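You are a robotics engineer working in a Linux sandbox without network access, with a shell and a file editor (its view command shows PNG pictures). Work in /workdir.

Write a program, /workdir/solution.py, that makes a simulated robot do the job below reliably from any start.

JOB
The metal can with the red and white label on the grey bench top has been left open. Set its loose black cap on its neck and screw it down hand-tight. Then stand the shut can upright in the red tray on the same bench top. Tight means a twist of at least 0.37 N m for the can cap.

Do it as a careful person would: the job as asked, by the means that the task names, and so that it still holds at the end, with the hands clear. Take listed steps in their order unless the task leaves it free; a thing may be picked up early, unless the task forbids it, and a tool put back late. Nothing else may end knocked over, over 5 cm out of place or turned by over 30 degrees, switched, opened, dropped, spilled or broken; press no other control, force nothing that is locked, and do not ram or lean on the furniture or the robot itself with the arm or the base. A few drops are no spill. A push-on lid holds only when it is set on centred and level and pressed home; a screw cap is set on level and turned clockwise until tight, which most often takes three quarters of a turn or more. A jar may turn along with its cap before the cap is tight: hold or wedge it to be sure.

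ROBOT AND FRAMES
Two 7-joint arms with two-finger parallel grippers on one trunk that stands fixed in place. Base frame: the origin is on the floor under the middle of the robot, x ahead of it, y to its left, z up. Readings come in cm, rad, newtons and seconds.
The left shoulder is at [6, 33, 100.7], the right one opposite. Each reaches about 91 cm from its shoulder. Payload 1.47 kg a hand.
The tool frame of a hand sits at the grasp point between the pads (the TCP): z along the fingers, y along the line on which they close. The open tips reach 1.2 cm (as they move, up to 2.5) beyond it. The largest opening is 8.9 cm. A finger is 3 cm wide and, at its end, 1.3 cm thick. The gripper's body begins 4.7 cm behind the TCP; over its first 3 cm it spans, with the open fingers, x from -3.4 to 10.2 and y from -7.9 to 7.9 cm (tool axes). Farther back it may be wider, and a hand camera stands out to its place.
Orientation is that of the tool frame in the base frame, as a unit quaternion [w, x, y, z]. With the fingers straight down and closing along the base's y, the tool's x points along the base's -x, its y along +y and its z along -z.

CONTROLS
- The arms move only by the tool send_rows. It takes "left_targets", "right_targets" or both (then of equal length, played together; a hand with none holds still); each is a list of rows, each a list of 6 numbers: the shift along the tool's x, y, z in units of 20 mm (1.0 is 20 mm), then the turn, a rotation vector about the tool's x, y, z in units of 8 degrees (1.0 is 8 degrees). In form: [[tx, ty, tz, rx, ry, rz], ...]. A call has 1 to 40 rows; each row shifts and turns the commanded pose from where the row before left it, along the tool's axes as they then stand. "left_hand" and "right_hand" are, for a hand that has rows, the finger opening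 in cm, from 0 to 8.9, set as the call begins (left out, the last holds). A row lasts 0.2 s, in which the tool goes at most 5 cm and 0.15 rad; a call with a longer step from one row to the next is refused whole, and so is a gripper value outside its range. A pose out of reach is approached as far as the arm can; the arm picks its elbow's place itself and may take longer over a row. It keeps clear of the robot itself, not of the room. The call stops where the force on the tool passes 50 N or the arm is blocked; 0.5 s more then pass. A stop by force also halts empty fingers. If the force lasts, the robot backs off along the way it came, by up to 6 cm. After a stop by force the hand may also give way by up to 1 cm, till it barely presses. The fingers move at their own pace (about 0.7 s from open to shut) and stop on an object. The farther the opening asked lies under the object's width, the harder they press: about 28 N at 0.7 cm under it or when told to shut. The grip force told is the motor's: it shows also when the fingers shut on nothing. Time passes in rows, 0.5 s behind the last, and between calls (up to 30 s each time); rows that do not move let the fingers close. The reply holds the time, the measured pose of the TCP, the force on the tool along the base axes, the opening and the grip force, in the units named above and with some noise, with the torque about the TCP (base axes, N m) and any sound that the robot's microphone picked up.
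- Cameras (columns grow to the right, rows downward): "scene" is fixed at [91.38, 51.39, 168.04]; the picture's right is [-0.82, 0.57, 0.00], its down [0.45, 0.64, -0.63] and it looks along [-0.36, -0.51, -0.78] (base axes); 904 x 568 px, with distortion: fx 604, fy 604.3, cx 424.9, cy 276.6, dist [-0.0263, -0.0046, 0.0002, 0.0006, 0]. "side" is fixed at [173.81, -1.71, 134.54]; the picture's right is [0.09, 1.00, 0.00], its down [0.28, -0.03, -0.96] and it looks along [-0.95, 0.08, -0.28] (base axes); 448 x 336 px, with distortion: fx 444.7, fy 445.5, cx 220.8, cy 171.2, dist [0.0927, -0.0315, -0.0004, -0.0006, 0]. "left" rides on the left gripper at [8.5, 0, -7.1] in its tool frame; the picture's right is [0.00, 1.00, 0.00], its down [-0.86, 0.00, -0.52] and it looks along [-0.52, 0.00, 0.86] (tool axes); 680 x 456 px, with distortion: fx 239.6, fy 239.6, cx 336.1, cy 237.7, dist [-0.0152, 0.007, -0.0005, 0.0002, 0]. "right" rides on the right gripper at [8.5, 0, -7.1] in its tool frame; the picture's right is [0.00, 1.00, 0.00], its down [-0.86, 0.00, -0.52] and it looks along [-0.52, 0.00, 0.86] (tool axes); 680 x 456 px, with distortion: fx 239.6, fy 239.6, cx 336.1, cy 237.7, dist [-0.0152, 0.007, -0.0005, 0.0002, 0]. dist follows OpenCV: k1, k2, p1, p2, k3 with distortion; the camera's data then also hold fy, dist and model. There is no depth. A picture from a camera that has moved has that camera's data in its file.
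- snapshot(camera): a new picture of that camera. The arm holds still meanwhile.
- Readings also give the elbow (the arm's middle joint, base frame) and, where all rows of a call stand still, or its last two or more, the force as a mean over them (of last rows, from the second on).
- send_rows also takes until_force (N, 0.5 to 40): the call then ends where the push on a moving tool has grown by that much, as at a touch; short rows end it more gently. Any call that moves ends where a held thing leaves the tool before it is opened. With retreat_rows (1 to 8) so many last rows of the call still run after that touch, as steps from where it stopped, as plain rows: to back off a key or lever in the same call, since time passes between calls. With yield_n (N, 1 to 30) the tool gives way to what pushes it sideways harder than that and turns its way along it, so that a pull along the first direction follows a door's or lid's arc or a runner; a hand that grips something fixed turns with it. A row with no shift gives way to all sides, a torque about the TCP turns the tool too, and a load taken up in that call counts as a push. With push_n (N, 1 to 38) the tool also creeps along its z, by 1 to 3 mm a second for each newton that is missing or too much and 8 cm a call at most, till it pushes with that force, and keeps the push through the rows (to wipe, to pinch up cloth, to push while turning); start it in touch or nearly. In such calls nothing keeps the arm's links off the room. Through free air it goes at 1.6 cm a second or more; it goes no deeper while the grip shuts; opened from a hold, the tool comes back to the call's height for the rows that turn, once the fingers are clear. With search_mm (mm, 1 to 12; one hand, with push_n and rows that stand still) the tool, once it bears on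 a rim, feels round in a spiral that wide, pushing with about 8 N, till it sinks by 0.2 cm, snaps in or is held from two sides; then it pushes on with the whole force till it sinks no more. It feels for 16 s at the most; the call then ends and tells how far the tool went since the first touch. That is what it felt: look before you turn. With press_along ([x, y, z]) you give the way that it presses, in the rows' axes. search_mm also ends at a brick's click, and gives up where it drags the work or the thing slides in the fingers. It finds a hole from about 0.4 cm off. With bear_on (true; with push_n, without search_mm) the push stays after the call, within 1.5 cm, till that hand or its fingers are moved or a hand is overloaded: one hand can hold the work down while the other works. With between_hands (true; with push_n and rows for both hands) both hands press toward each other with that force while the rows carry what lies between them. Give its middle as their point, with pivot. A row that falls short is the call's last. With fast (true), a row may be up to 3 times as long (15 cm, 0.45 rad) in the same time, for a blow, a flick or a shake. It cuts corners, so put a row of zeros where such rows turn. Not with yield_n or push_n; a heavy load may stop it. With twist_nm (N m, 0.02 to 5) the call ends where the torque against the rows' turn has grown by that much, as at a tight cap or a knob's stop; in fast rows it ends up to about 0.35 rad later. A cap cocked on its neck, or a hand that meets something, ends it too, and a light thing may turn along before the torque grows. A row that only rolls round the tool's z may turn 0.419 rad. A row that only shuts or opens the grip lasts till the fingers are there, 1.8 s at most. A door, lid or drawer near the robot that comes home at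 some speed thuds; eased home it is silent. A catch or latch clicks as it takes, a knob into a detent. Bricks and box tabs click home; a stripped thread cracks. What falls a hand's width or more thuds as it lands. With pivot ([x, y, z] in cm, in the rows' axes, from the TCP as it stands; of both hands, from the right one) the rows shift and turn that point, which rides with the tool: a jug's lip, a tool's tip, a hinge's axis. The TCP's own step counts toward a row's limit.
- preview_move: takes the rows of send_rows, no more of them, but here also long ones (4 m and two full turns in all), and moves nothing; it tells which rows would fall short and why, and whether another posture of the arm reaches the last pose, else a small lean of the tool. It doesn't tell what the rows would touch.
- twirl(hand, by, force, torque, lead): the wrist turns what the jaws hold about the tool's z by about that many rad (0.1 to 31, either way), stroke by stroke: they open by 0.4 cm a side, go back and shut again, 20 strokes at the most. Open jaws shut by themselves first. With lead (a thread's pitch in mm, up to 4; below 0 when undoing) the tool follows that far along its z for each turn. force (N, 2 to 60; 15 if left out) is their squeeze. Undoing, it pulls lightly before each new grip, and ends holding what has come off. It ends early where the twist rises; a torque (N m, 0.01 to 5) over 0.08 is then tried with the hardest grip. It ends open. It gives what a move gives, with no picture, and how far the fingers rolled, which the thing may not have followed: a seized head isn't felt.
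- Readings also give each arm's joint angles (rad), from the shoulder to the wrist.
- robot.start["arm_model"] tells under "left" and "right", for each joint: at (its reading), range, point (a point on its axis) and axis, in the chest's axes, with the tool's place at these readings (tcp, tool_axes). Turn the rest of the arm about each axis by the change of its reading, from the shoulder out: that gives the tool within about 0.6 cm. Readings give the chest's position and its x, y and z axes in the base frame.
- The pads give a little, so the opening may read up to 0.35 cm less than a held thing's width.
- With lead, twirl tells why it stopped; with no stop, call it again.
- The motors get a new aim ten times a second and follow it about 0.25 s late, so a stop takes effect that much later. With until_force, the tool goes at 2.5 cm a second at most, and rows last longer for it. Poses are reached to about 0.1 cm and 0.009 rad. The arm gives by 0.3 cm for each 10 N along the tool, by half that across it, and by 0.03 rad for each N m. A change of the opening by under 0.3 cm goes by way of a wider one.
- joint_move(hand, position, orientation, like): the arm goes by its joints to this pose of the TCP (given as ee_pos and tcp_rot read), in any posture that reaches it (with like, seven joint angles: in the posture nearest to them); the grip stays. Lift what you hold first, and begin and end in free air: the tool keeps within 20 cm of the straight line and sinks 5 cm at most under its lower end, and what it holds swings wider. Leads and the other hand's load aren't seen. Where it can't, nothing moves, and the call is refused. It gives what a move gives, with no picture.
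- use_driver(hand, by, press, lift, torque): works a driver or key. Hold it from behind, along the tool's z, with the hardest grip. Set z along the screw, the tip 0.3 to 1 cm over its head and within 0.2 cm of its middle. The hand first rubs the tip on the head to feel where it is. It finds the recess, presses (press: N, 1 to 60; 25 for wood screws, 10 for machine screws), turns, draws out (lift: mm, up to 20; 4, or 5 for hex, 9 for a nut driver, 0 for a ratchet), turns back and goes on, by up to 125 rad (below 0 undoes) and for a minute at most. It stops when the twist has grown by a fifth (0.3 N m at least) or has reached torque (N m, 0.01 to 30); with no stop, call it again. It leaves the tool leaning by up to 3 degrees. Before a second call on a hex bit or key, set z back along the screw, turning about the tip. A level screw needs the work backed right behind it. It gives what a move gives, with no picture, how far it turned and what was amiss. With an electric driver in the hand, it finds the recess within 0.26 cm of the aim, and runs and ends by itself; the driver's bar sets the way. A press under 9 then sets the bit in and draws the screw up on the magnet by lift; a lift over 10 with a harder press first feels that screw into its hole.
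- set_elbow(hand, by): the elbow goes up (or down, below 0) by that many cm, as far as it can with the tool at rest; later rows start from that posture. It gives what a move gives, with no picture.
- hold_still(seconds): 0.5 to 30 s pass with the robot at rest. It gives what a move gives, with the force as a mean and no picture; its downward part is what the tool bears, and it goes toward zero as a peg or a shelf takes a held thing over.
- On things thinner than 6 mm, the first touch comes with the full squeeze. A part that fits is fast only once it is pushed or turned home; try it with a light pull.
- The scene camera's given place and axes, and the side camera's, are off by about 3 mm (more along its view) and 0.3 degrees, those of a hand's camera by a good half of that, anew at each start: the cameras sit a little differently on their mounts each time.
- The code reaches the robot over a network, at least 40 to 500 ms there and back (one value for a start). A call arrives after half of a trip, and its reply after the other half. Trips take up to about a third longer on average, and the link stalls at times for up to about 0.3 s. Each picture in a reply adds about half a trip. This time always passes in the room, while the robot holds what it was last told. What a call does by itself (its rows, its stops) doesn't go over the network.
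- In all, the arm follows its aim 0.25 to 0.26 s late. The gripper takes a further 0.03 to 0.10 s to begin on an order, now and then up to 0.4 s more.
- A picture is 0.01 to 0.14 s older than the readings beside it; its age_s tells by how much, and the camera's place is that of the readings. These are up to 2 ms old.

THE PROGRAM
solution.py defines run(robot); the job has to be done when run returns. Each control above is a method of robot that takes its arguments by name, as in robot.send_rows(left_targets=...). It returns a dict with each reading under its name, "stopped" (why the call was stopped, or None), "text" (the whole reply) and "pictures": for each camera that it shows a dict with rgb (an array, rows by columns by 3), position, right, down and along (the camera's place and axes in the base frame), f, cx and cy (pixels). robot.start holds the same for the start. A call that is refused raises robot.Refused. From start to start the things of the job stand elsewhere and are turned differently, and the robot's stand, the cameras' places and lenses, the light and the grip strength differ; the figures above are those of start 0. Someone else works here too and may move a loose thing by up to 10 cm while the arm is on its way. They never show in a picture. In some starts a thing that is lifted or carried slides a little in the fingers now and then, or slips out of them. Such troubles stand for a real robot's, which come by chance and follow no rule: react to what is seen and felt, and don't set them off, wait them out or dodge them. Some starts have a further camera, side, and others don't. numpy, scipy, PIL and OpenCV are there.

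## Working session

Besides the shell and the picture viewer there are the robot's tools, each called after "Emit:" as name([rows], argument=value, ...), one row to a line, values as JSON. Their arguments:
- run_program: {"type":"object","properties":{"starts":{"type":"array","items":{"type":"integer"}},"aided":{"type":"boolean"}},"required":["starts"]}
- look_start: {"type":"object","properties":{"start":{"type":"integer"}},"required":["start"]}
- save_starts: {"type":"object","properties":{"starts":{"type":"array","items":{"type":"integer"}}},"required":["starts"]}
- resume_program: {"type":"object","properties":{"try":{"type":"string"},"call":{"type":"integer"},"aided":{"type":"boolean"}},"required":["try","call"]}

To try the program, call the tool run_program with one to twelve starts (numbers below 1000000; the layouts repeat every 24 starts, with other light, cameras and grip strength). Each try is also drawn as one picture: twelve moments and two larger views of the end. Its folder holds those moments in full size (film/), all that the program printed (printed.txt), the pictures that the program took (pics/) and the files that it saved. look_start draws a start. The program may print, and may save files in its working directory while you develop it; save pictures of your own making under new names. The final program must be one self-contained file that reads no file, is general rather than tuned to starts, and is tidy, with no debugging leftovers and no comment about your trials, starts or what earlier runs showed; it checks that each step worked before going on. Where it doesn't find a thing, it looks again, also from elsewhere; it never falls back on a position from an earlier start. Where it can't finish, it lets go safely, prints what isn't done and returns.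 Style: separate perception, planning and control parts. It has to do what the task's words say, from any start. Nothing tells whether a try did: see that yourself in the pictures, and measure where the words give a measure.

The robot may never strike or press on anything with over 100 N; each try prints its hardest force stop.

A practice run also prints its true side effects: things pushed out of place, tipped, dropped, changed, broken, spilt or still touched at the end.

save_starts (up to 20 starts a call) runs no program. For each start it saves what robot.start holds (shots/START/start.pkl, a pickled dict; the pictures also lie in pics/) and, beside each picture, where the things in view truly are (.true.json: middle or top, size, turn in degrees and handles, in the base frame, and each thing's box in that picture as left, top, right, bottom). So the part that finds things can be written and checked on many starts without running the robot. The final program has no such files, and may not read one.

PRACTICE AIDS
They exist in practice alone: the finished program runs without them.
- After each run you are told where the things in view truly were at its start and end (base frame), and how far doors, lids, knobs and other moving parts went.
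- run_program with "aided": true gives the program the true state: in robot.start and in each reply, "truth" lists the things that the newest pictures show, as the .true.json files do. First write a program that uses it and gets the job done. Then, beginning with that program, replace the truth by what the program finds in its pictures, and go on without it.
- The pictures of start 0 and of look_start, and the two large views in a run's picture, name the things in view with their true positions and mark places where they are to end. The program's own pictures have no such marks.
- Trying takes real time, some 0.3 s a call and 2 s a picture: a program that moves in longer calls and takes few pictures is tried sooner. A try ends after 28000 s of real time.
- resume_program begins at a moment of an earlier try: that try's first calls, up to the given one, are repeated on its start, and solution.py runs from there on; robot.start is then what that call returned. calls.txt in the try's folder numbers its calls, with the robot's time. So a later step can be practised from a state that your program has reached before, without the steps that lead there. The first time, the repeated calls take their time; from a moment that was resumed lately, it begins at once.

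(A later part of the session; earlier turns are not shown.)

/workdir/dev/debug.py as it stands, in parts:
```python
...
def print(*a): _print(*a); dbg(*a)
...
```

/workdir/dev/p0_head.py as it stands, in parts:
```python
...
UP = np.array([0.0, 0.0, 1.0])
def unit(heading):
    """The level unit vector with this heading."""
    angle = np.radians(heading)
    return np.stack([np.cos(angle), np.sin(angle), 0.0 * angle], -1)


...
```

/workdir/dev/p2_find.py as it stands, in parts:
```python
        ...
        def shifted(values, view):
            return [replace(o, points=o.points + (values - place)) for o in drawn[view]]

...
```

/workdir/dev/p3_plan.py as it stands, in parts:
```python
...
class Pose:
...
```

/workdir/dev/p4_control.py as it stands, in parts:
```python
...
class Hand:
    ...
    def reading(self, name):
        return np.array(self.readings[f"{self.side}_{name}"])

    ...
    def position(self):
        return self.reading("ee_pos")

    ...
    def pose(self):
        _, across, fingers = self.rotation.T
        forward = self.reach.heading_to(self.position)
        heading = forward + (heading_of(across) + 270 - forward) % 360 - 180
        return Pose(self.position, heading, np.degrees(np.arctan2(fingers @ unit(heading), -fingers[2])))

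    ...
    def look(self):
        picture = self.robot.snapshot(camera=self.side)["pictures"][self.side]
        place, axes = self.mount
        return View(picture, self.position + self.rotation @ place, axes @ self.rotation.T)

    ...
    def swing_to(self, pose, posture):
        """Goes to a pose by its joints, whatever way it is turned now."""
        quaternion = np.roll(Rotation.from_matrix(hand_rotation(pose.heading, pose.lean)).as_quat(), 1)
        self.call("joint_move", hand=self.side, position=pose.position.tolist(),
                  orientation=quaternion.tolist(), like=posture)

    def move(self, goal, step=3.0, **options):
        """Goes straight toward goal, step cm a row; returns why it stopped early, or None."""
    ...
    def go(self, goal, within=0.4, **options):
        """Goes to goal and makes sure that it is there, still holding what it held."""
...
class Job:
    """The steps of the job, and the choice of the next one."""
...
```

```bash
cd /workdir/dev; cat p4_control.py
```

```text
# -------------------------------------------------------------------------------------- control

class Setback(Exception):
    """A step has not gone as planned."""


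def required(found, trouble):
    if found is None:
        raise Setback(trouble)
    return found


class Hand:
    """One arm with its gripper and its camera."""

    STILL = [0.0] * 6

    def __init__(self, robot, readings, side, reach):
        self.robot, self.readings, self.side, self.reach = robot, readings, side, reach
        self.mount = camera_mount(robot.start["pictures"][side], self.position, self.rotation)
        self.trail = []   # the poses passed since it took hold of something

    def reading(self, name):
        return np.array(self.readings[f"{self.side}_{name}"])

    @property
    def position(self):
        return self.reading("ee_pos")

    @property
    def rotation(self):
        return Rotation.from_quat(np.roll(self.reading("tcp_rot"), -1)).as_matrix()

    @property
    def pose(self):
        _, across, fingers = self.rotation.T
        forward = self.reach.heading_to(self.position)
        heading = forward + (heading_of(across) + 270 - forward) % 360 - 180
        return Pose(self.position, heading, np.degrees(np.arctan2(fingers @ unit(heading), -fingers[2])))

    @property
    def width(self):
        return float(self.reading("width"))

    def look(self):
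        picture = self.robot.snapshot(camera=self.side)["pictures"][self.side]
        place, axes = self.mount
        return View(picture, self.position + self.rotation @ place, axes @ self.rotation.T)

    def call(self, control, **arguments):
        """Runs one of the robot's controls; returns why it stopped early, or None."""
        reply = getattr(self.robot, control)(**arguments)
        self.readings.update(reply)
        return reply["stopped"]

    def send(self, rows, opening=None, **options):
        if opening is not None:
            options[f"{self.side}_hand"] = opening
        for first in range(0, len(rows), 40):
            stopped = self.call("send_rows", **{f"{self.side}_targets": rows[first:first + 40]}, **options)
            if stopped:
                return stopped
        return None

    def swing_to(self, pose, posture):
        """Goes to a pose by its joints, whatever way it is turned now."""
        quaternion = np.roll(Rotation.from_matrix(hand_rotation(pose.heading, pose.lean)).as_quat(), 1)
        self.call("joint_move", hand=self.side, position=pose.position.tolist(),
                  orientation=quaternion.tolist(), like=posture)

    def move(self, goal, step=3.0, **options):
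        """Goes straight toward goal, step cm a row; returns why it stopped early, or None."""
        here = self.pose
        angles = [(pose.heading, pose.lean) for pose in (here, goal)]
        count = 1 + int(max(np.linalg.norm(goal.position - here.position) / step,
                            np.linalg.norm(np.subtract(*angles)) / 6.5))
        shift = (goal.position - here.position) / count
        frames = [self.rotation] + [hand_rotation(*pair) for pair in np.linspace(*angles, count + 1)[1:]]
        rows = [[*(shift @ a / 2), *(Rotation.from_matrix(a.T @ b).as_rotvec(degrees=True) / 8)]
                for a, b in zip(frames, frames[1:])]
        return self.send(np.array(rows).tolist(), **options)

    def go(self, goal, within=0.4, **options):
        """Goes to goal and makes sure that it is there, still holding what it held."""
        for _ in range(5):
            stopped = self.move(goal, **options)
            if self.trail and self.width < 1.5:
                raise Setback(f"the {self.side} hand lost what it held")
            miss = np.linalg.norm(goal.position - self.position)
            if stopped or miss < within:
                break
        if miss > within + 0.3:
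            raise Setback(f"the {self.side} hand did not get through: {stopped or 'out of reach'}")
        if self.trail:
            self.trail.append(goal)

    def touch_down(self, depth):
        """Sinks gently by at most that depth; tells if it met something."""
        return self.move(self.pose.shifted(up=-depth), step=0.3, until_force=3) is not None

    def take(self, widths, thing):
        """Shuts the fingers and makes sure that they hold something of about that width."""
        self.send([self.STILL] * 4, opening=0.0)
        if not widths[0] < self.width < widths[1]:
            raise Setback(f"the {self.side} hand missed the {thing}")
        self.trail = [self.pose]

    def let_go(self):
        self.trail = []
        self.send([self.STILL] * 3, opening=OPEN if self.width > HALF_OPEN - 1 else HALF_OPEN)

    def put_down(self, pose, slack):
        """Sets what it holds down, the hand about at pose, and lets go if it stands there."""
        self.go(pose.shifted(up=CLEARANCE), step=1.0, until_force=4)
        if not self.touch_down(CLEARANCE + slack):
            raise Setback("found nothing to set it down on")
        self.let_go()

    def put_back(self):
        """Returns what it still holds by the way that it came, and lets go."""
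        if len(self.trail) > 1 and self.width > 1.5:
            for pose in self.trail[:0:-1]:
                self.move(pose, step=1.5)
            self.move(self.trail[0], step=0.5, until_force=3)
        if self.trail or self.width < HALF_OPEN - 1:
            self.let_go()


class Job:
    """The steps of the job, and the choice of the next one."""

    MOST_ROUNDS = 14
    POSTURE = [0.3, 0.0, 0.0, 1.4, 0.0, 1.0, 0.0]   # elbow up, the wrist's roll in mid-range
    VIEWPOINTS = [{"right": Pose(np.array([54.0, -20.0, 116.0]), 15, 42),
                   "left": Pose(np.array([54.0, 24.0, 116.0]), -10, 42)},
                  {"right": Pose(np.array([66.0, -32.0, 116.0]), 10, 35),
                   "left": Pose(np.array([66.0, 12.0, 116.0]), -10, 35)},
                  {"right": Pose(np.array([72.0, -8.0, 116.0]), 15, 40),
                   "left": Pose(np.array([66.0, 36.0, 116.0]), 0, 35)}]
    CAP_WIDTHS, NECK_WIDTHS, BODY_WIDTHS = (3.8, 4.5), (3.2, 4.5), (7.4, 8.3)
    SEAT_HEADING, SEATED_HEIGHT = 75.0, 15.9   # the hand's heading; the height of the cap's foot

    def __init__(self, robot):
        self.robot = robot
        self.planner = Planner(robot.start)
        readings = dict(robot.start)
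        self.hands = {side: Hand(robot, readings, side, self.planner.reach[side])
                      for side in ("right", "left")}
        self.left, self.right = self.hands["left"], self.hands["right"]
        self.bench = self.edge = None
        self.tight = False

    def run(self):
        for side, hand in self.hands.items():
            hand.swing_to(self.VIEWPOINTS[0][side], self.POSTURE)
        for _ in range(self.MOST_ROUNDS):
            try:
                scene = self.survey()
                if self.tight and scene.cap is None and in_tray(scene.tray, scene.can):
                    print("Done: the can is shut tight and stands in the tray.")
                    return
                self.next_step(scene)
            except (Setback, self.robot.Refused) as setback:
                print(f"Setback: {setback}")
            self.clear_hands()
        print("Not done: " + ("" if self.tight else "the cap is not screwed tight, and ")
              + "the can does not stand shut in the tray.")

    def next_step(self, scene):
        if self.tight and scene.cap is None:
            self.stand_in_tray(scene)
        elif self.planner.work_room(scene, scene.can, scene.cap):
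            self.shut_can(scene)
        else:
            self.make_room(scene)

    def clear_hands(self):
        """Both hands let go, draw back along their fingers and return to their viewpoints."""
        for side, hand in self.hands.items():
            hand.put_back()
            if self.bench is not None and hand.position[2] < self.bench + 30:
                hand.move(hand.pose.shifted(back=8), step=1.5)
                if hand.position[2] < self.bench + 22:
                    hand.move(hand.pose.shifted(up=self.bench + 23 - hand.position[2]))
            if np.linalg.norm(hand.position - self.VIEWPOINTS[0][side].position) > 1:
                hand.move(self.VIEWPOINTS[0][side], opening=OPEN)
                hand.swing_to(self.VIEWPOINTS[0][side], self.POSTURE)

    # ---- looking

    def survey(self):
        """Finds all things, from further viewpoints if the first don't show them."""
        views = []
        for viewpoints in self.VIEWPOINTS:
            for side, hand in self.hands.items():
                hand.go(viewpoints[side])
            views += [hand.look() for hand in self.hands.values()]
            if self.bench is None:
                self.bench = find_bench_height(views)
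                if self.bench is None:
                    continue
                first_views = [View(picture) for picture in self.robot.start["pictures"].values()]
                self.edge = find_front_edge(views + first_views, self.bench)
            scene = read_scene(views, self.bench, self.edge)
            if scene is not None:
                return scene
        raise Setback("could not find the can, its cap or the tray")

    @staticmethod
    def confirm(view, looks, place, thing):
        """Where the view shows a thing, provided that it is still about at that place."""
        found = find_thing([view], looks, place[2], near=place)
        if found is None or apart(found, place) > 1.2:
            raise Setback(f"the {thing} is no longer where it was")
        return found

    # ---- moving things

    def make_room(self, scene):
        """Moves the can or the cap so that both hands can work on the can."""
        planner = self.planner
        place = planner.work_place(scene, scene.cap)
        if place is None and scene.cap is not None:
            place = required(planner.work_place(scene, None), "there is no room to work in")
            for parking in planner.parking_places(scene, place):
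                grasp = planner.shifting_cap_grasp(scene, parking)
                if grasp is not None:
                    self.move_cap(scene, grasp, parking)
                    return
            place = planner.free_place_for_can(scene)
        self.move_can(scene, required(place, "there is no room to work in"))

    def take_can(self, scene, goal, lift, sides):
        """Takes the can by its top and lifts it a little; returns the hand, the grasp and the place."""
        grasp = required(self.planner.neck_grasp(sides, scene.can, goal, lift), "the can is out of reach")
        hand = self.hands[grasp.side]
        hand.go(grasp.pose(scene.can, back=6, up=2), opening=OPEN)
        can = self.confirm(hand.look(), SHUT_CAN if scene.cap is None else OPEN_CAN, scene.can, "can")
        hand.go(grasp.pose(can, back=5))
        hand.go(grasp.pose(can), within=0.2, step=1.0, until_force=4)
        hand.take(self.NECK_WIDTHS, "can")
        hand.go(grasp.pose(can, up=CLEARANCE), step=0.5)
        return hand, grasp, can

    def move_can(self, scene, goal):
        lift = self.planner.carry_height(scene, goal)
        hand, grasp, can = self.take_can(scene, goal, lift, ("right", "left"))
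        hand.go(grasp.pose(can, up=lift), step=1.0)
        hand.go(grasp.pose(goal, up=lift), step=1.5)
        hand.put_down(grasp.pose(goal), slack=0.6)

    def stand_in_tray(self, scene):
        lift = TRAY_HEIGHT + CLEARANCE
        hand, grasp, _ = self.take_can(scene, scene.tray.centre, lift, ("left", "right"))
        beside = self.planner.beside_tray(scene)
        hand.go(grasp.pose(beside, up=CLEARANCE), step=1.5)
        self.confirm_tray(scene)
        hand.go(grasp.pose(beside, up=lift), step=1.5)
        hand.go(grasp.pose(scene.tray.centre, up=lift), step=1.5)
        self.confirm_tray(scene)
        hand.put_down(grasp.pose(scene.tray.centre, up=0.5), slack=1.2)

    def confirm_tray(self, scene):
        tray = find_tray([hand.look() for hand in self.hands.values()], scene.bench, scene.tray)
        if tray is None or apart(tray.centre, scene.tray.centre) > 1.5:
            raise Setback("the tray is no longer where it was")

    def take_cap(self, grasp, cap, above):
        """Picks the cap up, coming from the pose above; returns where it lay."""
        hand = self.hands[grasp.side]
        hand.go(above, opening=HALF_OPEN)
        cap = self.confirm(hand.look(), LOOSE_CAP, cap, "cap")
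        hand.go(grasp.pose(cap, back=5), step=2.0)
        cap = self.confirm(hand.look(), LOOSE_CAP, cap, "cap")
        hand.go(grasp.pose(cap, back=0.3), within=0.15, step=0.5, until_force=3)
        if not hand.touch_down(1.5):
            raise Setback("the fingers did not reach the bench")
        hand.go(hand.pose.shifted(up=0.4), within=0.15)
        hand.take(self.CAP_WIDTHS, "cap")
        return cap

    def move_cap(self, scene, grasp, goal):
        hand = self.hands[grasp.side]
        above = grasp.pose(scene.cap, back=self.planner.CAP_CARRY_HEIGHT)
        cap = self.take_cap(grasp, scene.cap, above)
        there = replace(hand.pose, position=hand.position + goal - cap)
        hand.go(hand.pose.shifted(up=CLEARANCE), step=0.5)
        hand.go(there.shifted(up=CLEARANCE), step=1.5)
        hand.put_down(there, slack=0.6)

    # ---- shutting the can

    def shut_can(self, scene):
        self.tight = False
        hold = self.planner.hold_grasp(scene, scene.can, scene.cap)
        can = self.hold_can(hold, scene.can)
        if scene.cap is None:
            can = self.confirm(self.look_down_on(can), SHUT_CAN, can, "can")
        else:
            blocks = tray_blocks(scene.tray) + can_blocks(can) + holding_hand_blocks(can, hold.heading)
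            grasp = required(self.planner.upright_cap_grasp(scene.cap, blocks), "no room round the cap")
            above = Pose(self.planner.overhead(scene.cap), grasp.heading)
            cap = self.take_cap(grasp, scene.cap, above)
            overhang = cap - self.right.position
            self.right.go(grasp.pose(cap, up=3), step=1.0)
            self.right.go(above, step=2.0)
            can = self.seat_cap(can, overhang)
        self.screw_cap(can)
        self.tight = True

    def hold_can(self, grasp, can):
        """The left hand takes hold of the can's body and leaves it standing; returns its place."""
        hand, back = self.left, self.planner.HOLD_APPROACH
        for pose in (grasp.pose(can, back + 4, up=14), grasp.pose(can, back)):
            hand.go(pose, opening=OPEN)
            can = required(refine_can_from_side(hand.look(), can), "the can is no longer where it was")
        hand.go(grasp.pose(can, back=7), within=0.15)
        hand.go(grasp.pose(can), within=0.2, step=1.0, until_force=4)
        hand.take(self.BODY_WIDTHS, "can")
        return can

    def look_down_on(self, can):
        """A view by the upright right hand with its camera straight above the can."""
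        beside = can - self.right.mount[0][0] * unit(self.SEAT_HEADING)
        self.right.go(Pose(self.planner.overhead(beside), self.SEAT_HEADING), within=0.25, step=2.0)
        return self.right.look()

    def seat_cap(self, can, overhang):
        """Sets the held cap over the neck; overhang leads from the TCP to the cap's foot."""
        hand = self.right

        def seated():
            return hand.position[2] + overhang[2] - can[2] < self.SEATED_HEIGHT + 0.4

        for _ in range(4):
            view = self.look_down_on(can)
            can = self.confirm(view, OPEN_CAN, can, "can")
            cap = find_held_cap(view, hand.position + overhang, self.SEAT_HEADING)
            if cap is not None and np.linalg.norm(cap - hand.position - overhang) > 0.2:
                overhang = cap - hand.position
            hover = Pose(can + (CAN_HEIGHT + 0.5) * UP - overhang, self.SEAT_HEADING)
            hand.go(hover.shifted(up=1.2), step=1.5)
            hand.go(hover, within=0.12, step=0.5, until_force=3)
            hand.touch_down(2.0)
            hand.send([hand.STILL] * 5, push_n=5)
            if not seated():
                hand.send([hand.STILL] * 5, push_n=8, search_mm=5)
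            if seated() and hand.width > self.CAP_WIDTHS[0]:
                hand.let_go()
                return can
            hand.go(hand.pose.shifted(up=2.0), step=0.5)
        raise Setback("the cap did not go over the neck")

    def screw_cap(self, can):
        """Runs the seated cap down its thread, then tightens it while the twist is measured."""
        hand = self.right
        grip = can + (self.SEATED_HEIGHT - 0.1 + TIP_REACH) * UP
        hand.go(Pose(grip, self.SEAT_HEADING), within=0.15, step=0.5)
        if not any(hand.call("twirl", hand="right", by=2 * np.pi, force=20, torque=0.3, lead=4)
                   for _ in range(3)):
            raise Setback("the cap turns without getting tight")
        hand.go(Pose(grip - 0.25 * UP, self.SEAT_HEADING), within=0.15, opening=HALF_OPEN)
        hand.take(self.CAP_WIDTHS, "cap")
        twist = 0.0
        for _ in range(20):
            hand.send([[0, 0, 0, 0, 0, 3 / 8]] + [hand.STILL] * 3)
            twist = max(twist, hand.reading("torque")[2])
            if twist > AIMED_TORQUE:
                break
        hand.let_go()
        if twist < TIGHT_TORQUE + 0.1:
            raise Setback(f"the twist rose to only {twist:.2f} N m")
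        print(f"The cap is tightened to {twist:.2f} N m.")


def run(robot):
    Job(robot).run()
```

```bash
cd /workdir/dev; cat debug.py build.sh brief.sh dl.py exp8.py exp9.py t_plan.py
```

```text
# ---- development wrapper
import pickle, time, traceback
np.set_printoptions(precision=2, suppress=True, linewidth=200)
_LOG = []
_OUT = open('log.txt', 'w'); _print = print
def dbg(*a): _print(*a, file=_OUT, flush=True)
def print(*a): _print(*a); dbg(*a)
class _Spy:
    def __init__(s, robot):
        s.r = robot; s.start = robot.start; s.Refused = robot.Refused; s.known = {}; s.n = 0; s.last = dict(robot.start); s.said = {}
        s.note(robot.start)
    def note(s, rep):
        for t in rep.get('truth', []) or []:
            if 'can' in t['name'] or 'red parts' in t['name']:
                s.known[t['name']] = t
                key = (t['centre'], t.get('tilt'), t.get('yaw'))
                old = s.said.get(t['name'])
                if old is None or np.abs(np.subtract(old[0], key[0])).max() > 0.15 or abs((old[1] or 0) - (key[1] or 0)) > 1 or abs(((old[2] or 0) - (key[2] or 0) + 180) % 360 - 180) > 2:
                    s.said[t['name']] = key; dbg('        TRUE', t['name'][-8:], *key)
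    def __getattr__(s, name):
        def f(**kw):
            s.n += 1
            rep = getattr(s.r, name)(**kw)
            if name == 'snapshot':
                p = dict(rep['pictures'][kw['camera']]); p['rgb'] = cv2.imencode('.png', p['rgb'])[1]
                dbg(f'  #{s.n} snap', kw['camera']); s.note(rep)
                _LOG.append(dict(n=s.n, cam=kw['camera'], pic=p, truth=dict(s.known), read={k: v for k, v in s.last.items() if k.startswith(('left_', 'right_'))}))
                return rep
            s.last = rep
            h = kw.get('hand') or ('left' if 'left_targets' in kw else 'right')
            opts = {k: v for k, v in kw.items() if not k.endswith('targets') and k not in ('hand', 'position', 'orientation', 'like')}
            extra = [l for l in rep['text'].split('\n') if 'sound' in l.lower() or 'heard' in l.lower() or name == 'twirl' and not l.startswith(('left_', 'right_', 'chest', 't:'))]
            dbg(f"  #{s.n} [{rep['t']:.0f}] {h[0]} {name[:5]} {len(kw.get(h + '_targets', []))} {opts or ''} p={np.array(rep[h + '_ee_pos'])} F={np.array(rep[h + '_wrist_force']).round(0)} Tz={rep[h + '_torque'][2]} w={rep[h + '_width']} q={np.array(rep[h + '_joint angles']).round(1) if name == 'joint_move' else round(rep[h + '_joint angles'][6], 1)} {str(rep['stopped'] or '')[:90]} {extra or ''}")
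            s.note(rep)
            return rep
        return f
def _traced(name):
    g = globals()[name]
    def f(*a, **k):
        t0 = time.process_time(); out = g(*a, **k)
        dbg(f'      {name} ->', out, f'({time.process_time() - t0:.1f}s)')
        return out
    globals()[name] = f
for _n in ('read_scene', 'find_bench_height', 'find_held_cap', 'refine_can_from_side', 'find_thing', 'find_tray'): _traced(_n)
def _step(name):
    g = getattr(Job, name)
    def f(*a, **k):
        dbg('==', name); return g(*a, **k)
    setattr(Job, name, f)
for _n in [n for n in ('survey', 'move_can', 'move_cap', 'stand_in_tray', 'hold_can', 'take_cap', 'seat_cap', 'screw_cap', 'clear_hands', 'right_can', 'turn_cap_over') if hasattr(Job, n)]: _step(_n)
_run = run
def run(robot):
    try:
        (globals().get('experiment') or _run)(_Spy(robot))
    finally:
        pickle.dump(dict(log=_LOG, start={k: v for k, v in robot.start.items() if k != 'truth'}), open('data.pkl', 'wb'))
#!/bin/sh
cd /workdir/dev
cat p0_head.py p1_see.py p2_find.py p3_plan.py p4_control.py > ../solution.py
[ "$1" = debug ] && cat debug.py >> ../solution.py
[ -n "$2" ] && cat $2 >> ../solution.py
python3 -m pyflakes ../solution.py 2>/dev/null; python3 -c "import ast;ast.parse(open('../solution.py').read())"; wc -l ../solution.py
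#!/bin/sh
for d in /workdir/runs/$1*; do echo "--- $(basename $d)"; grep -h "^Setback\|^Done\|^Not done\|tightened\|^== move\|^== seat\|^== stand\|^== right\|^== turn\|search_mm\|Error\|Traceback" $d/log.txt | cut -c1-150 | sed 's/^  #[0-9]* \[[0-9]*\] r send_ 5//' | tr '\n' '|' ; echo; done
import pickle,glob,cv2,numpy as np,json,sys
exec(open('/workdir/dev/p0_head.py').read()+open('/workdir/dev/p1_see.py').read()+open('/workdir/dev/p2_find.py').read()+open('/workdir/dev/p3_plan.py').read())
np.set_printoptions(precision=2,suppress=True,linewidth=150)
def Rof(read,h):
    return Rotation.from_quat(np.roll(read[h+'_tcp_rot'],-1)).as_matrix()
class Run:
    def __init__(s,name):
        D=pickle.load(open(glob.glob(f'/workdir/runs/{name}')[0]+'/data.pkl','rb')); s.start=D['start']; s.log={e['n']:e for e in D['log']}
        s.mount={h:camera_mount(s.start['pictures'][h],np.array(s.start[h+'_ee_pos']),Rof(s.start,h)) for h in ('left','right')}
    def view(s,n):
        e=s.log[n]; p=dict(e['pic']); p['rgb']=cv2.imdecode(p['rgb'],1); h=e['cam']
        if h not in s.mount: return View(p)
        R=Rof(e['read'],h); m=s.mount[h]
        return View(p,np.array(e['read'][h+'_ee_pos'])+R@m[0],m[1]@R.T)
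    def tcp(s,n): e=s.log[n]; return np.array(e['read'][e['cam']+'_ee_pos'])
    def true(s,n,name):
        for k,t in s.log[n]['truth'].items():
            if name in k: return t
def draw(view,outlines,box=None,scale=3,reach=3):
    im=cv2.resize(view.rgb[...,::-1],None,fx=scale,fy=scale,interpolation=cv2.INTER_CUBIC)
    for o in outlines:
        px=view.project(o.points); e,_,f=find_edge_points(view,o,reach)
        for a,b,ok in zip(px,e,f):
            cv2.circle(im,tuple(((a+.5)*scale).astype(int)),1,(0,255,0),-1)
            if ok: cv2.circle(im,tuple(((b+.5)*scale).astype(int)),1,(0,0,255),-1)
    if box is not None:
        c=view.project(box[0]); r=box[1]
        im=cv2.getRectSubPix(im,(2*r*scale,2*r*scale),tuple(map(float,(c+.5)*scale)))
    return im
def tru(spy,name):
    return [t for k,t in spy.known.items() if name in k][0]
def experiment(spy):
    job=Job(spy); hand=job.right
    for side,h in job.hands.items(): h.swing_to(job.VIEWPOINTS[0][side],job.POSTURE)
    for trial in range(4):
        hand.look(); t=tru(spy,'cement')
        if t['tilt']>5 or t['centre'][2]<85: print('down',t); return
        can=np.array(t['centre'][:2]+[80.])
        hd=job.planner.reach['right'].heading_to(can)-8
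        g=Grasp('right',hd,72,10.2*UP-0.5*unit(hd))
        hand.go(g.pose(can,back=10,up=6),opening=OPEN); hand.go(g.pose(can,back=8),within=.15); hand.go(g.pose(can),within=.2,step=1,until_force=4)
        hand.take((7,8.5),'can')
        def rel(tag):
            t=tru(spy,'cement'); print(trial,tag,'t',hand.readings['t'],'w',hand.width,'rel',np.array(t['centre'])-hand.position,'tilt',t['tilt'],'at',t['centre'])
        rel('took')
        home=np.array([76,-9,80.]); home2=np.array([76,-16,80.])
        try:
            hand.go(g.pose(can,up=2),step=.5); rel('lift')
            hand.go(g.pose(home,up=2),step=1.5); rel('home')
            for i in range(2):
                hand.go(g.pose(home,up=9.8),step=1.5); rel('up')
                hand.go(g.pose(home+[6,0,0],up=9.8),step=1.5); rel('out')
                hand.go(g.pose(home,up=9.8),step=1.5); rel('in')
                hand.go(g.pose(home,up=3),step=1.5); rel('down')
            hand.touch_down(4); hand.let_go()
        except Setback as e:
            rel('LOST'); hand.let_go(); rel('after')
        hand.move(hand.pose.shifted(back=9),step=1.5); hand.move(hand.pose.shifted(up=10))
def tru(spy,name):
    return [t for k,t in spy.known.items() if name in k][0]
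def experiment(spy):
    job=Job(spy); hand=job.right
    for side,h in job.hands.items(): h.swing_to(job.VIEWPOINTS[0][side],job.POSTURE)
    for trial in range(5):
        hand.look(); t=tru(spy,'cap')
        if t['centre'][2]<79: print('down',t); return
        cap=np.array(t['centre'][:2]+[80.]); can=np.array(tru(spy,'cement')['centre'][:2]+[80.])
        g=job.planner.upright_cap_grasp(cap,can_blocks(can))
        if g is None: print('no grasp'); return
        above=Pose(job.planner.overhead(cap),g.heading)
        hand.go(above,opening=HALF_OPEN); hand.go(g.pose(cap,back=4)); hand.go(g.pose(cap,back=.3),within=.15,step=.5,until_force=3); hand.touch_down(1.5); hand.go(hand.pose.shifted(up=.4),within=.15)
        hand.take((1,5),'cap')
        def rel(tag):
            t=tru(spy,'cap'); print(trial,tag,int(hand.readings['t']),'w',hand.width,'rel',(np.array(t['centre'])-hand.position).round(1),'tilt',t['tilt'],t['centre'] if tag in('LOST','after') else '')
        rel('took')
        home=np.array([68,-30,80.])
        try:
            hand.go(g.pose(cap,up=1.5),step=.5); rel('lift')
            hand.go(g.pose(home,up=1.5),step=1.5); rel('home')
            for i in range(3):
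                hand.go(g.pose(home,up=18),step=3); rel('up')
                hand.go(g.pose(home+[0,-6,0],up=18),step=1.5); rel('out')
                hand.go(g.pose(home,up=18),step=1.5); rel('in')
                hand.go(g.pose(home,up=2),step=3); rel('down')
            hand.touch_down(4); hand.let_go()
        except Setback as e:
            rel('LOST'); hand.let_go(); rel('after')
        hand.move(Pose(job.planner.overhead(home),g.heading))
exec(open('p0_head.py').read()+open('p1_see.py').read()+open('p2_find.py').read()+open('p3_plan.py').read())
from load import *
import time
for i in range(24):
    s=pickle.load(open(f'../shots/{i}/start.pkl','rb'))
    th={t['name']:t for f in glob.glob(f'../shots/{i}/pics/*.true.json') for t in json.load(open(f))['things']}
    V=[View(p) for p in s['pictures'].values()]
    can=np.array(th['empty cement can']['centre'][:2]+[80.]); tr=th['red parts tray']
    cap=find_thing(V,LOOSE_CAP,80,near=np.array([72,-20]),not_behind=can); edge=find_front_edge(V,80)
    if cap is None: print(i,'no cap'); continue
    sc=Scene(80,round(edge/5)*5,Tray(np.array(tr['centre'][:2]+[80.]),tr['yaw']),can,cap)
    P=Planner(s); t0=time.time()
    here=P.work_room(sc,can,cap); w=P.work_place(sc,cap)
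    o=f'{i} edge {edge} can {can[:2]} cap {cap[:2].round()} here {here} '
    if w is None:
        w=P.work_place(sc,None); pk=P.parking_places(sc,w); g=P.shifting_cap_grasp(sc,pk[0])
        o+=f'PARK {pk[0][:2]} {g and (g.side,round(g.heading),g.lean,round(g.room,1))} '; sc.cap=cap=pk[0]; w=P.work_place(sc,cap)
    g=P.neck_grasp(('right','left'),can,w,1); g2=P.neck_grasp(('left',),w,sc.tray.centre,10)
    print(o,'work',w[:2],round(P.work_room(sc,w,cap),1),'hold',P.hold_grasp(sc,w,cap).heading,g.side,g.lean,g2.lean,len(P.low_way(sc,w) or []),round(time.time()-t0,1))
```

```bash
cd /workdir; cat dev/load.py; ls runs | tail -30; ls shots | wc -l; cat shots/0/pics/*scene.true.json | head -c 3000; nproc
```

```text
import pickle,glob,cv2,numpy as np,json
from scipy.spatial.transform import Rotation
np.set_printoptions(precision=2,suppress=True,linewidth=150)
def load(pattern='../runs/009_*'):
    out={}
    for d in sorted(glob.glob(pattern)):
        try: D=pickle.load(open(d+'/data.pkl','rb'))
        except Exception: continue
        for e in D: e['pic']['rgb']=cv2.imdecode(e['pic']['rgb'],1)
        out[d.split('/')[-1]]=D
    return out
def Rof(read,h):
    q=read[h+'_tcp_rot']; return Rotation.from_quat([q[1],q[2],q[3],q[0]]).as_matrix()
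004_start0
005_start0
006_start0
007_start0
008_start0
009_start25
009_start26
009_start27
009_start28
009_start29
009_start31
009_start33
009_start34
009_start38
009_start43
009_start46
009_start47
010_start0
011_start0
012_start0
013_start0
013_start1
013_start10
013_start19
013_start22
013_start4
014_start10
014_start19
015_start10
015_start19
24
{"time_s": 0.0, "things": [{"name": "empty cement can", "centre": [78.3, -5.5, 88.4], "size": [8.0, 8.0, 16.8], "yaw": -178.0, "tilt": 0, "foot_top_z": [80.0, 96.8], "box": [254, 279, 316, 368]}, {"name": "red parts tray", "centre": [73.1, 27.4, 84.2], "size": [24.0, 16.0, 8.5], "yaw": 119.0, "tilt": 0, "foot_top_z": [80.0, 88.5], "box": [326, 389, 534, 574]}]}2
```

View /workdir/start0/pics/000_scene.png

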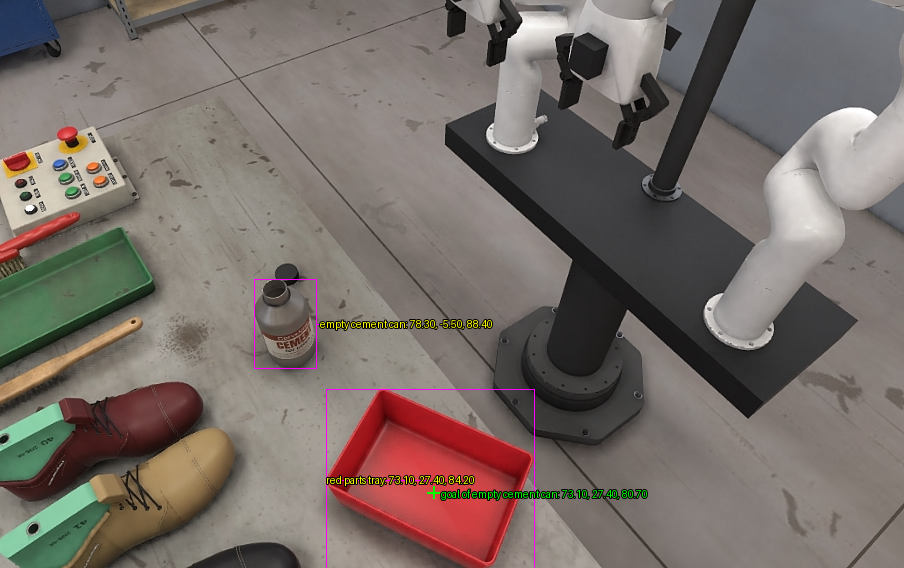

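```bash
cd /workdir/dev; cat > exp10.py <<'EOF'
def tru(spy,name):
    return [t for k,t in spy.known.items() if name in k][0]
def experiment(spy):
    job=Job(spy); hand=job.left
    for side,h in job.hands.items(): h.swing_to(job.VIEWPOINTS[0][side],job.POSTURE)
    job.right.go(Pose(np.array([50,-48,118.]),25,45))
    hand.look(); t=tru(spy,'red'); c=np.array(t['centre'][:2]+[80.]); hd=t['yaw']-90
    for lean in (60,):
      for d in (4,6,8,9,10,11,12,13):
        p=c+(d-8)*unit(hd)
        hand.go(Pose(p+14*UP,hd,lean),within=.2)
        s=hand.move(Pose(p+4*UP,hd,lean),step=.2,until_force=2)
        print('lean',lean,'d',d,'z',round(hand.position[2]-80,2),hand.reading('wrist_force'),tru(spy,'red')['centre'],bool(s))
        hand.move(hand.pose.shifted(up=3))
    hand.move(hand.pose.shifted(up=15))
    for lean in (60,55,50):
        hand.look(); can=np.array(tru(spy,'cement')['centre'][:2]+[80.]); hd=-25
        def P(s): return Pose(can+10.2*UP-s*unit(hd),hd,lean)
        hand.go(P(8).shifted(up=10)); hand.go(P(7),within=.15)
        for s in np.arange(2.5,-2,-.4):
            hand.move(P(s),step=.5)
            t=tru(spy,'cement'); moved=np.array(t['centre'][:2])-can[:2]
            print('lean',lean,'short',round((can-hand.position)@unit(hd),2),'moved',moved.round(2),t['tilt'])
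            if np.linalg.norm(moved)>.15 or t['tilt']>0: break
        hand.move(P(8),step=1); hand.move(P(8).shifted(up=12))
EOF
./build.sh debug exp10.py
```

```text
1179 ../solution.py
```

Emit:
run_program(starts=[0], aided=true)

```text
start 0: the program ran to its end; ended at 151 s after 74 calls; force stops 0; side effects: none; picture: runs/016_start0/film.png
truly, at the start (base frame, cm): empty cement can middle [78.3, -5.5, 88.4], turned -178.0 degrees; red parts tray middle [73.1, 27.4, 84.2], turned 119.0 degrees
truly, at the end (base frame, cm): empty cement can middle [79.2, -5.9, 88.4], turned -177.0 degrees; red parts tray middle [73.1, 27.4, 84.2], turned 119.0 degrees; can cap middle [72.0, -20.0, 80.8], turned -90.0 degrees; torn shoe middle [108.8, -5.6, 86.9], turned 179.0 degrees; lasted shoe middle [108.0, 7.1, 86.9], turned -176.0 degrees
truly, parts that move: enabling button slides from 0 (shut) to 4 (open) mm: -0 at the start, -0 to -0 on the way, -0 at the end; mode switch turns from 0 (shut) to 60 (open) degrees: 0 at the start, 0 to 0 on the way, 0 at the end
lean 60 d 4 z 8.13 [-0.6 -0.3 -0.6] [73.1, 27.4, 84.2] True
lean 60 d 6 z 8.04 [0.6 0.9 0.1] [73.1, 27.4, 84.2] True
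lean 60 d 8 z 7.45 [-0.1  0.1  0.4] [73.1, 27.4, 84.2] True
lean 60 d 9 z 7.56 [-0.5 -0.1  0.5] [73.2, 27.4, 84.2] True
lean 60 d 10 z 9.17 [-0.5 -0.9 -0.6] [73.2, 27.4, 84.2] True
lean 60 d 11 z 8.69 [0.5 0.3 0.1] [73.2, 27.4, 84.2] True
lean 60 d 12 z 8.07 [-0.8 -0.3 -0.3] [73.1, 27.4, 84.2] True
lean 60 d 13 z 7.6 [-0.1  0.1  0.1] [73.1, 27.4, 84.2] True
lean 60 short 2.44 moved [0. 0.] 0
lean 60 short 2.15 moved [0. 0.] 0
lean 60 short 1.8 moved [0. 0.] 0
lean 60 short 1.2 moved [0. 0.] 0
lean 60 short 0.93 moved [0. 0.] 0
lean 60 short 0.48 moved [0. 0.] 0
lean 60 short 0.1 moved [0. 0.] 0
lean 60 short -0.31 moved [0.1 0. ] 0
lean 60 short -0.68 moved [ 0.3 -0.1] 0
lean 55 short 2.52 moved [0. 0.] 0
lean 55 short 2.15 moved [0. 0.] 0
lean 55 short 1.61 moved [0. 0.] 0
lean 55 short 1.36 moved [0. 0.] 0
lean 55 short 0.89 moved [0. 0.] 0
lean 55 short 0.48 moved [0. 0.] 0
lean 55 short 0.14 moved [0. 0.] 0
lean 55 short -0.34 moved [0. 0.] 0
lean 55 short -0.66 moved [ 0.2 -0.1] 0
lean 50 short 2.32 moved [0. 0.] 0
lean 50 short 2.16 moved [0. 0.] 0
lean 50 short 1.75 moved [0. 0.] 0
lean 50 short 1.31 moved [0. 0.] 0
lean 50 short 0.82 moved [0. 0.] 0
lean 50 short 0.54 moved [0. 0.] 0
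lean 50 short 0.15 moved [0. 0.] 0
lean 50 short -0.3 moved [0.1 0. ] 0
lean 50 short -0.75 moved [ 0.5 -0.2] 1
```

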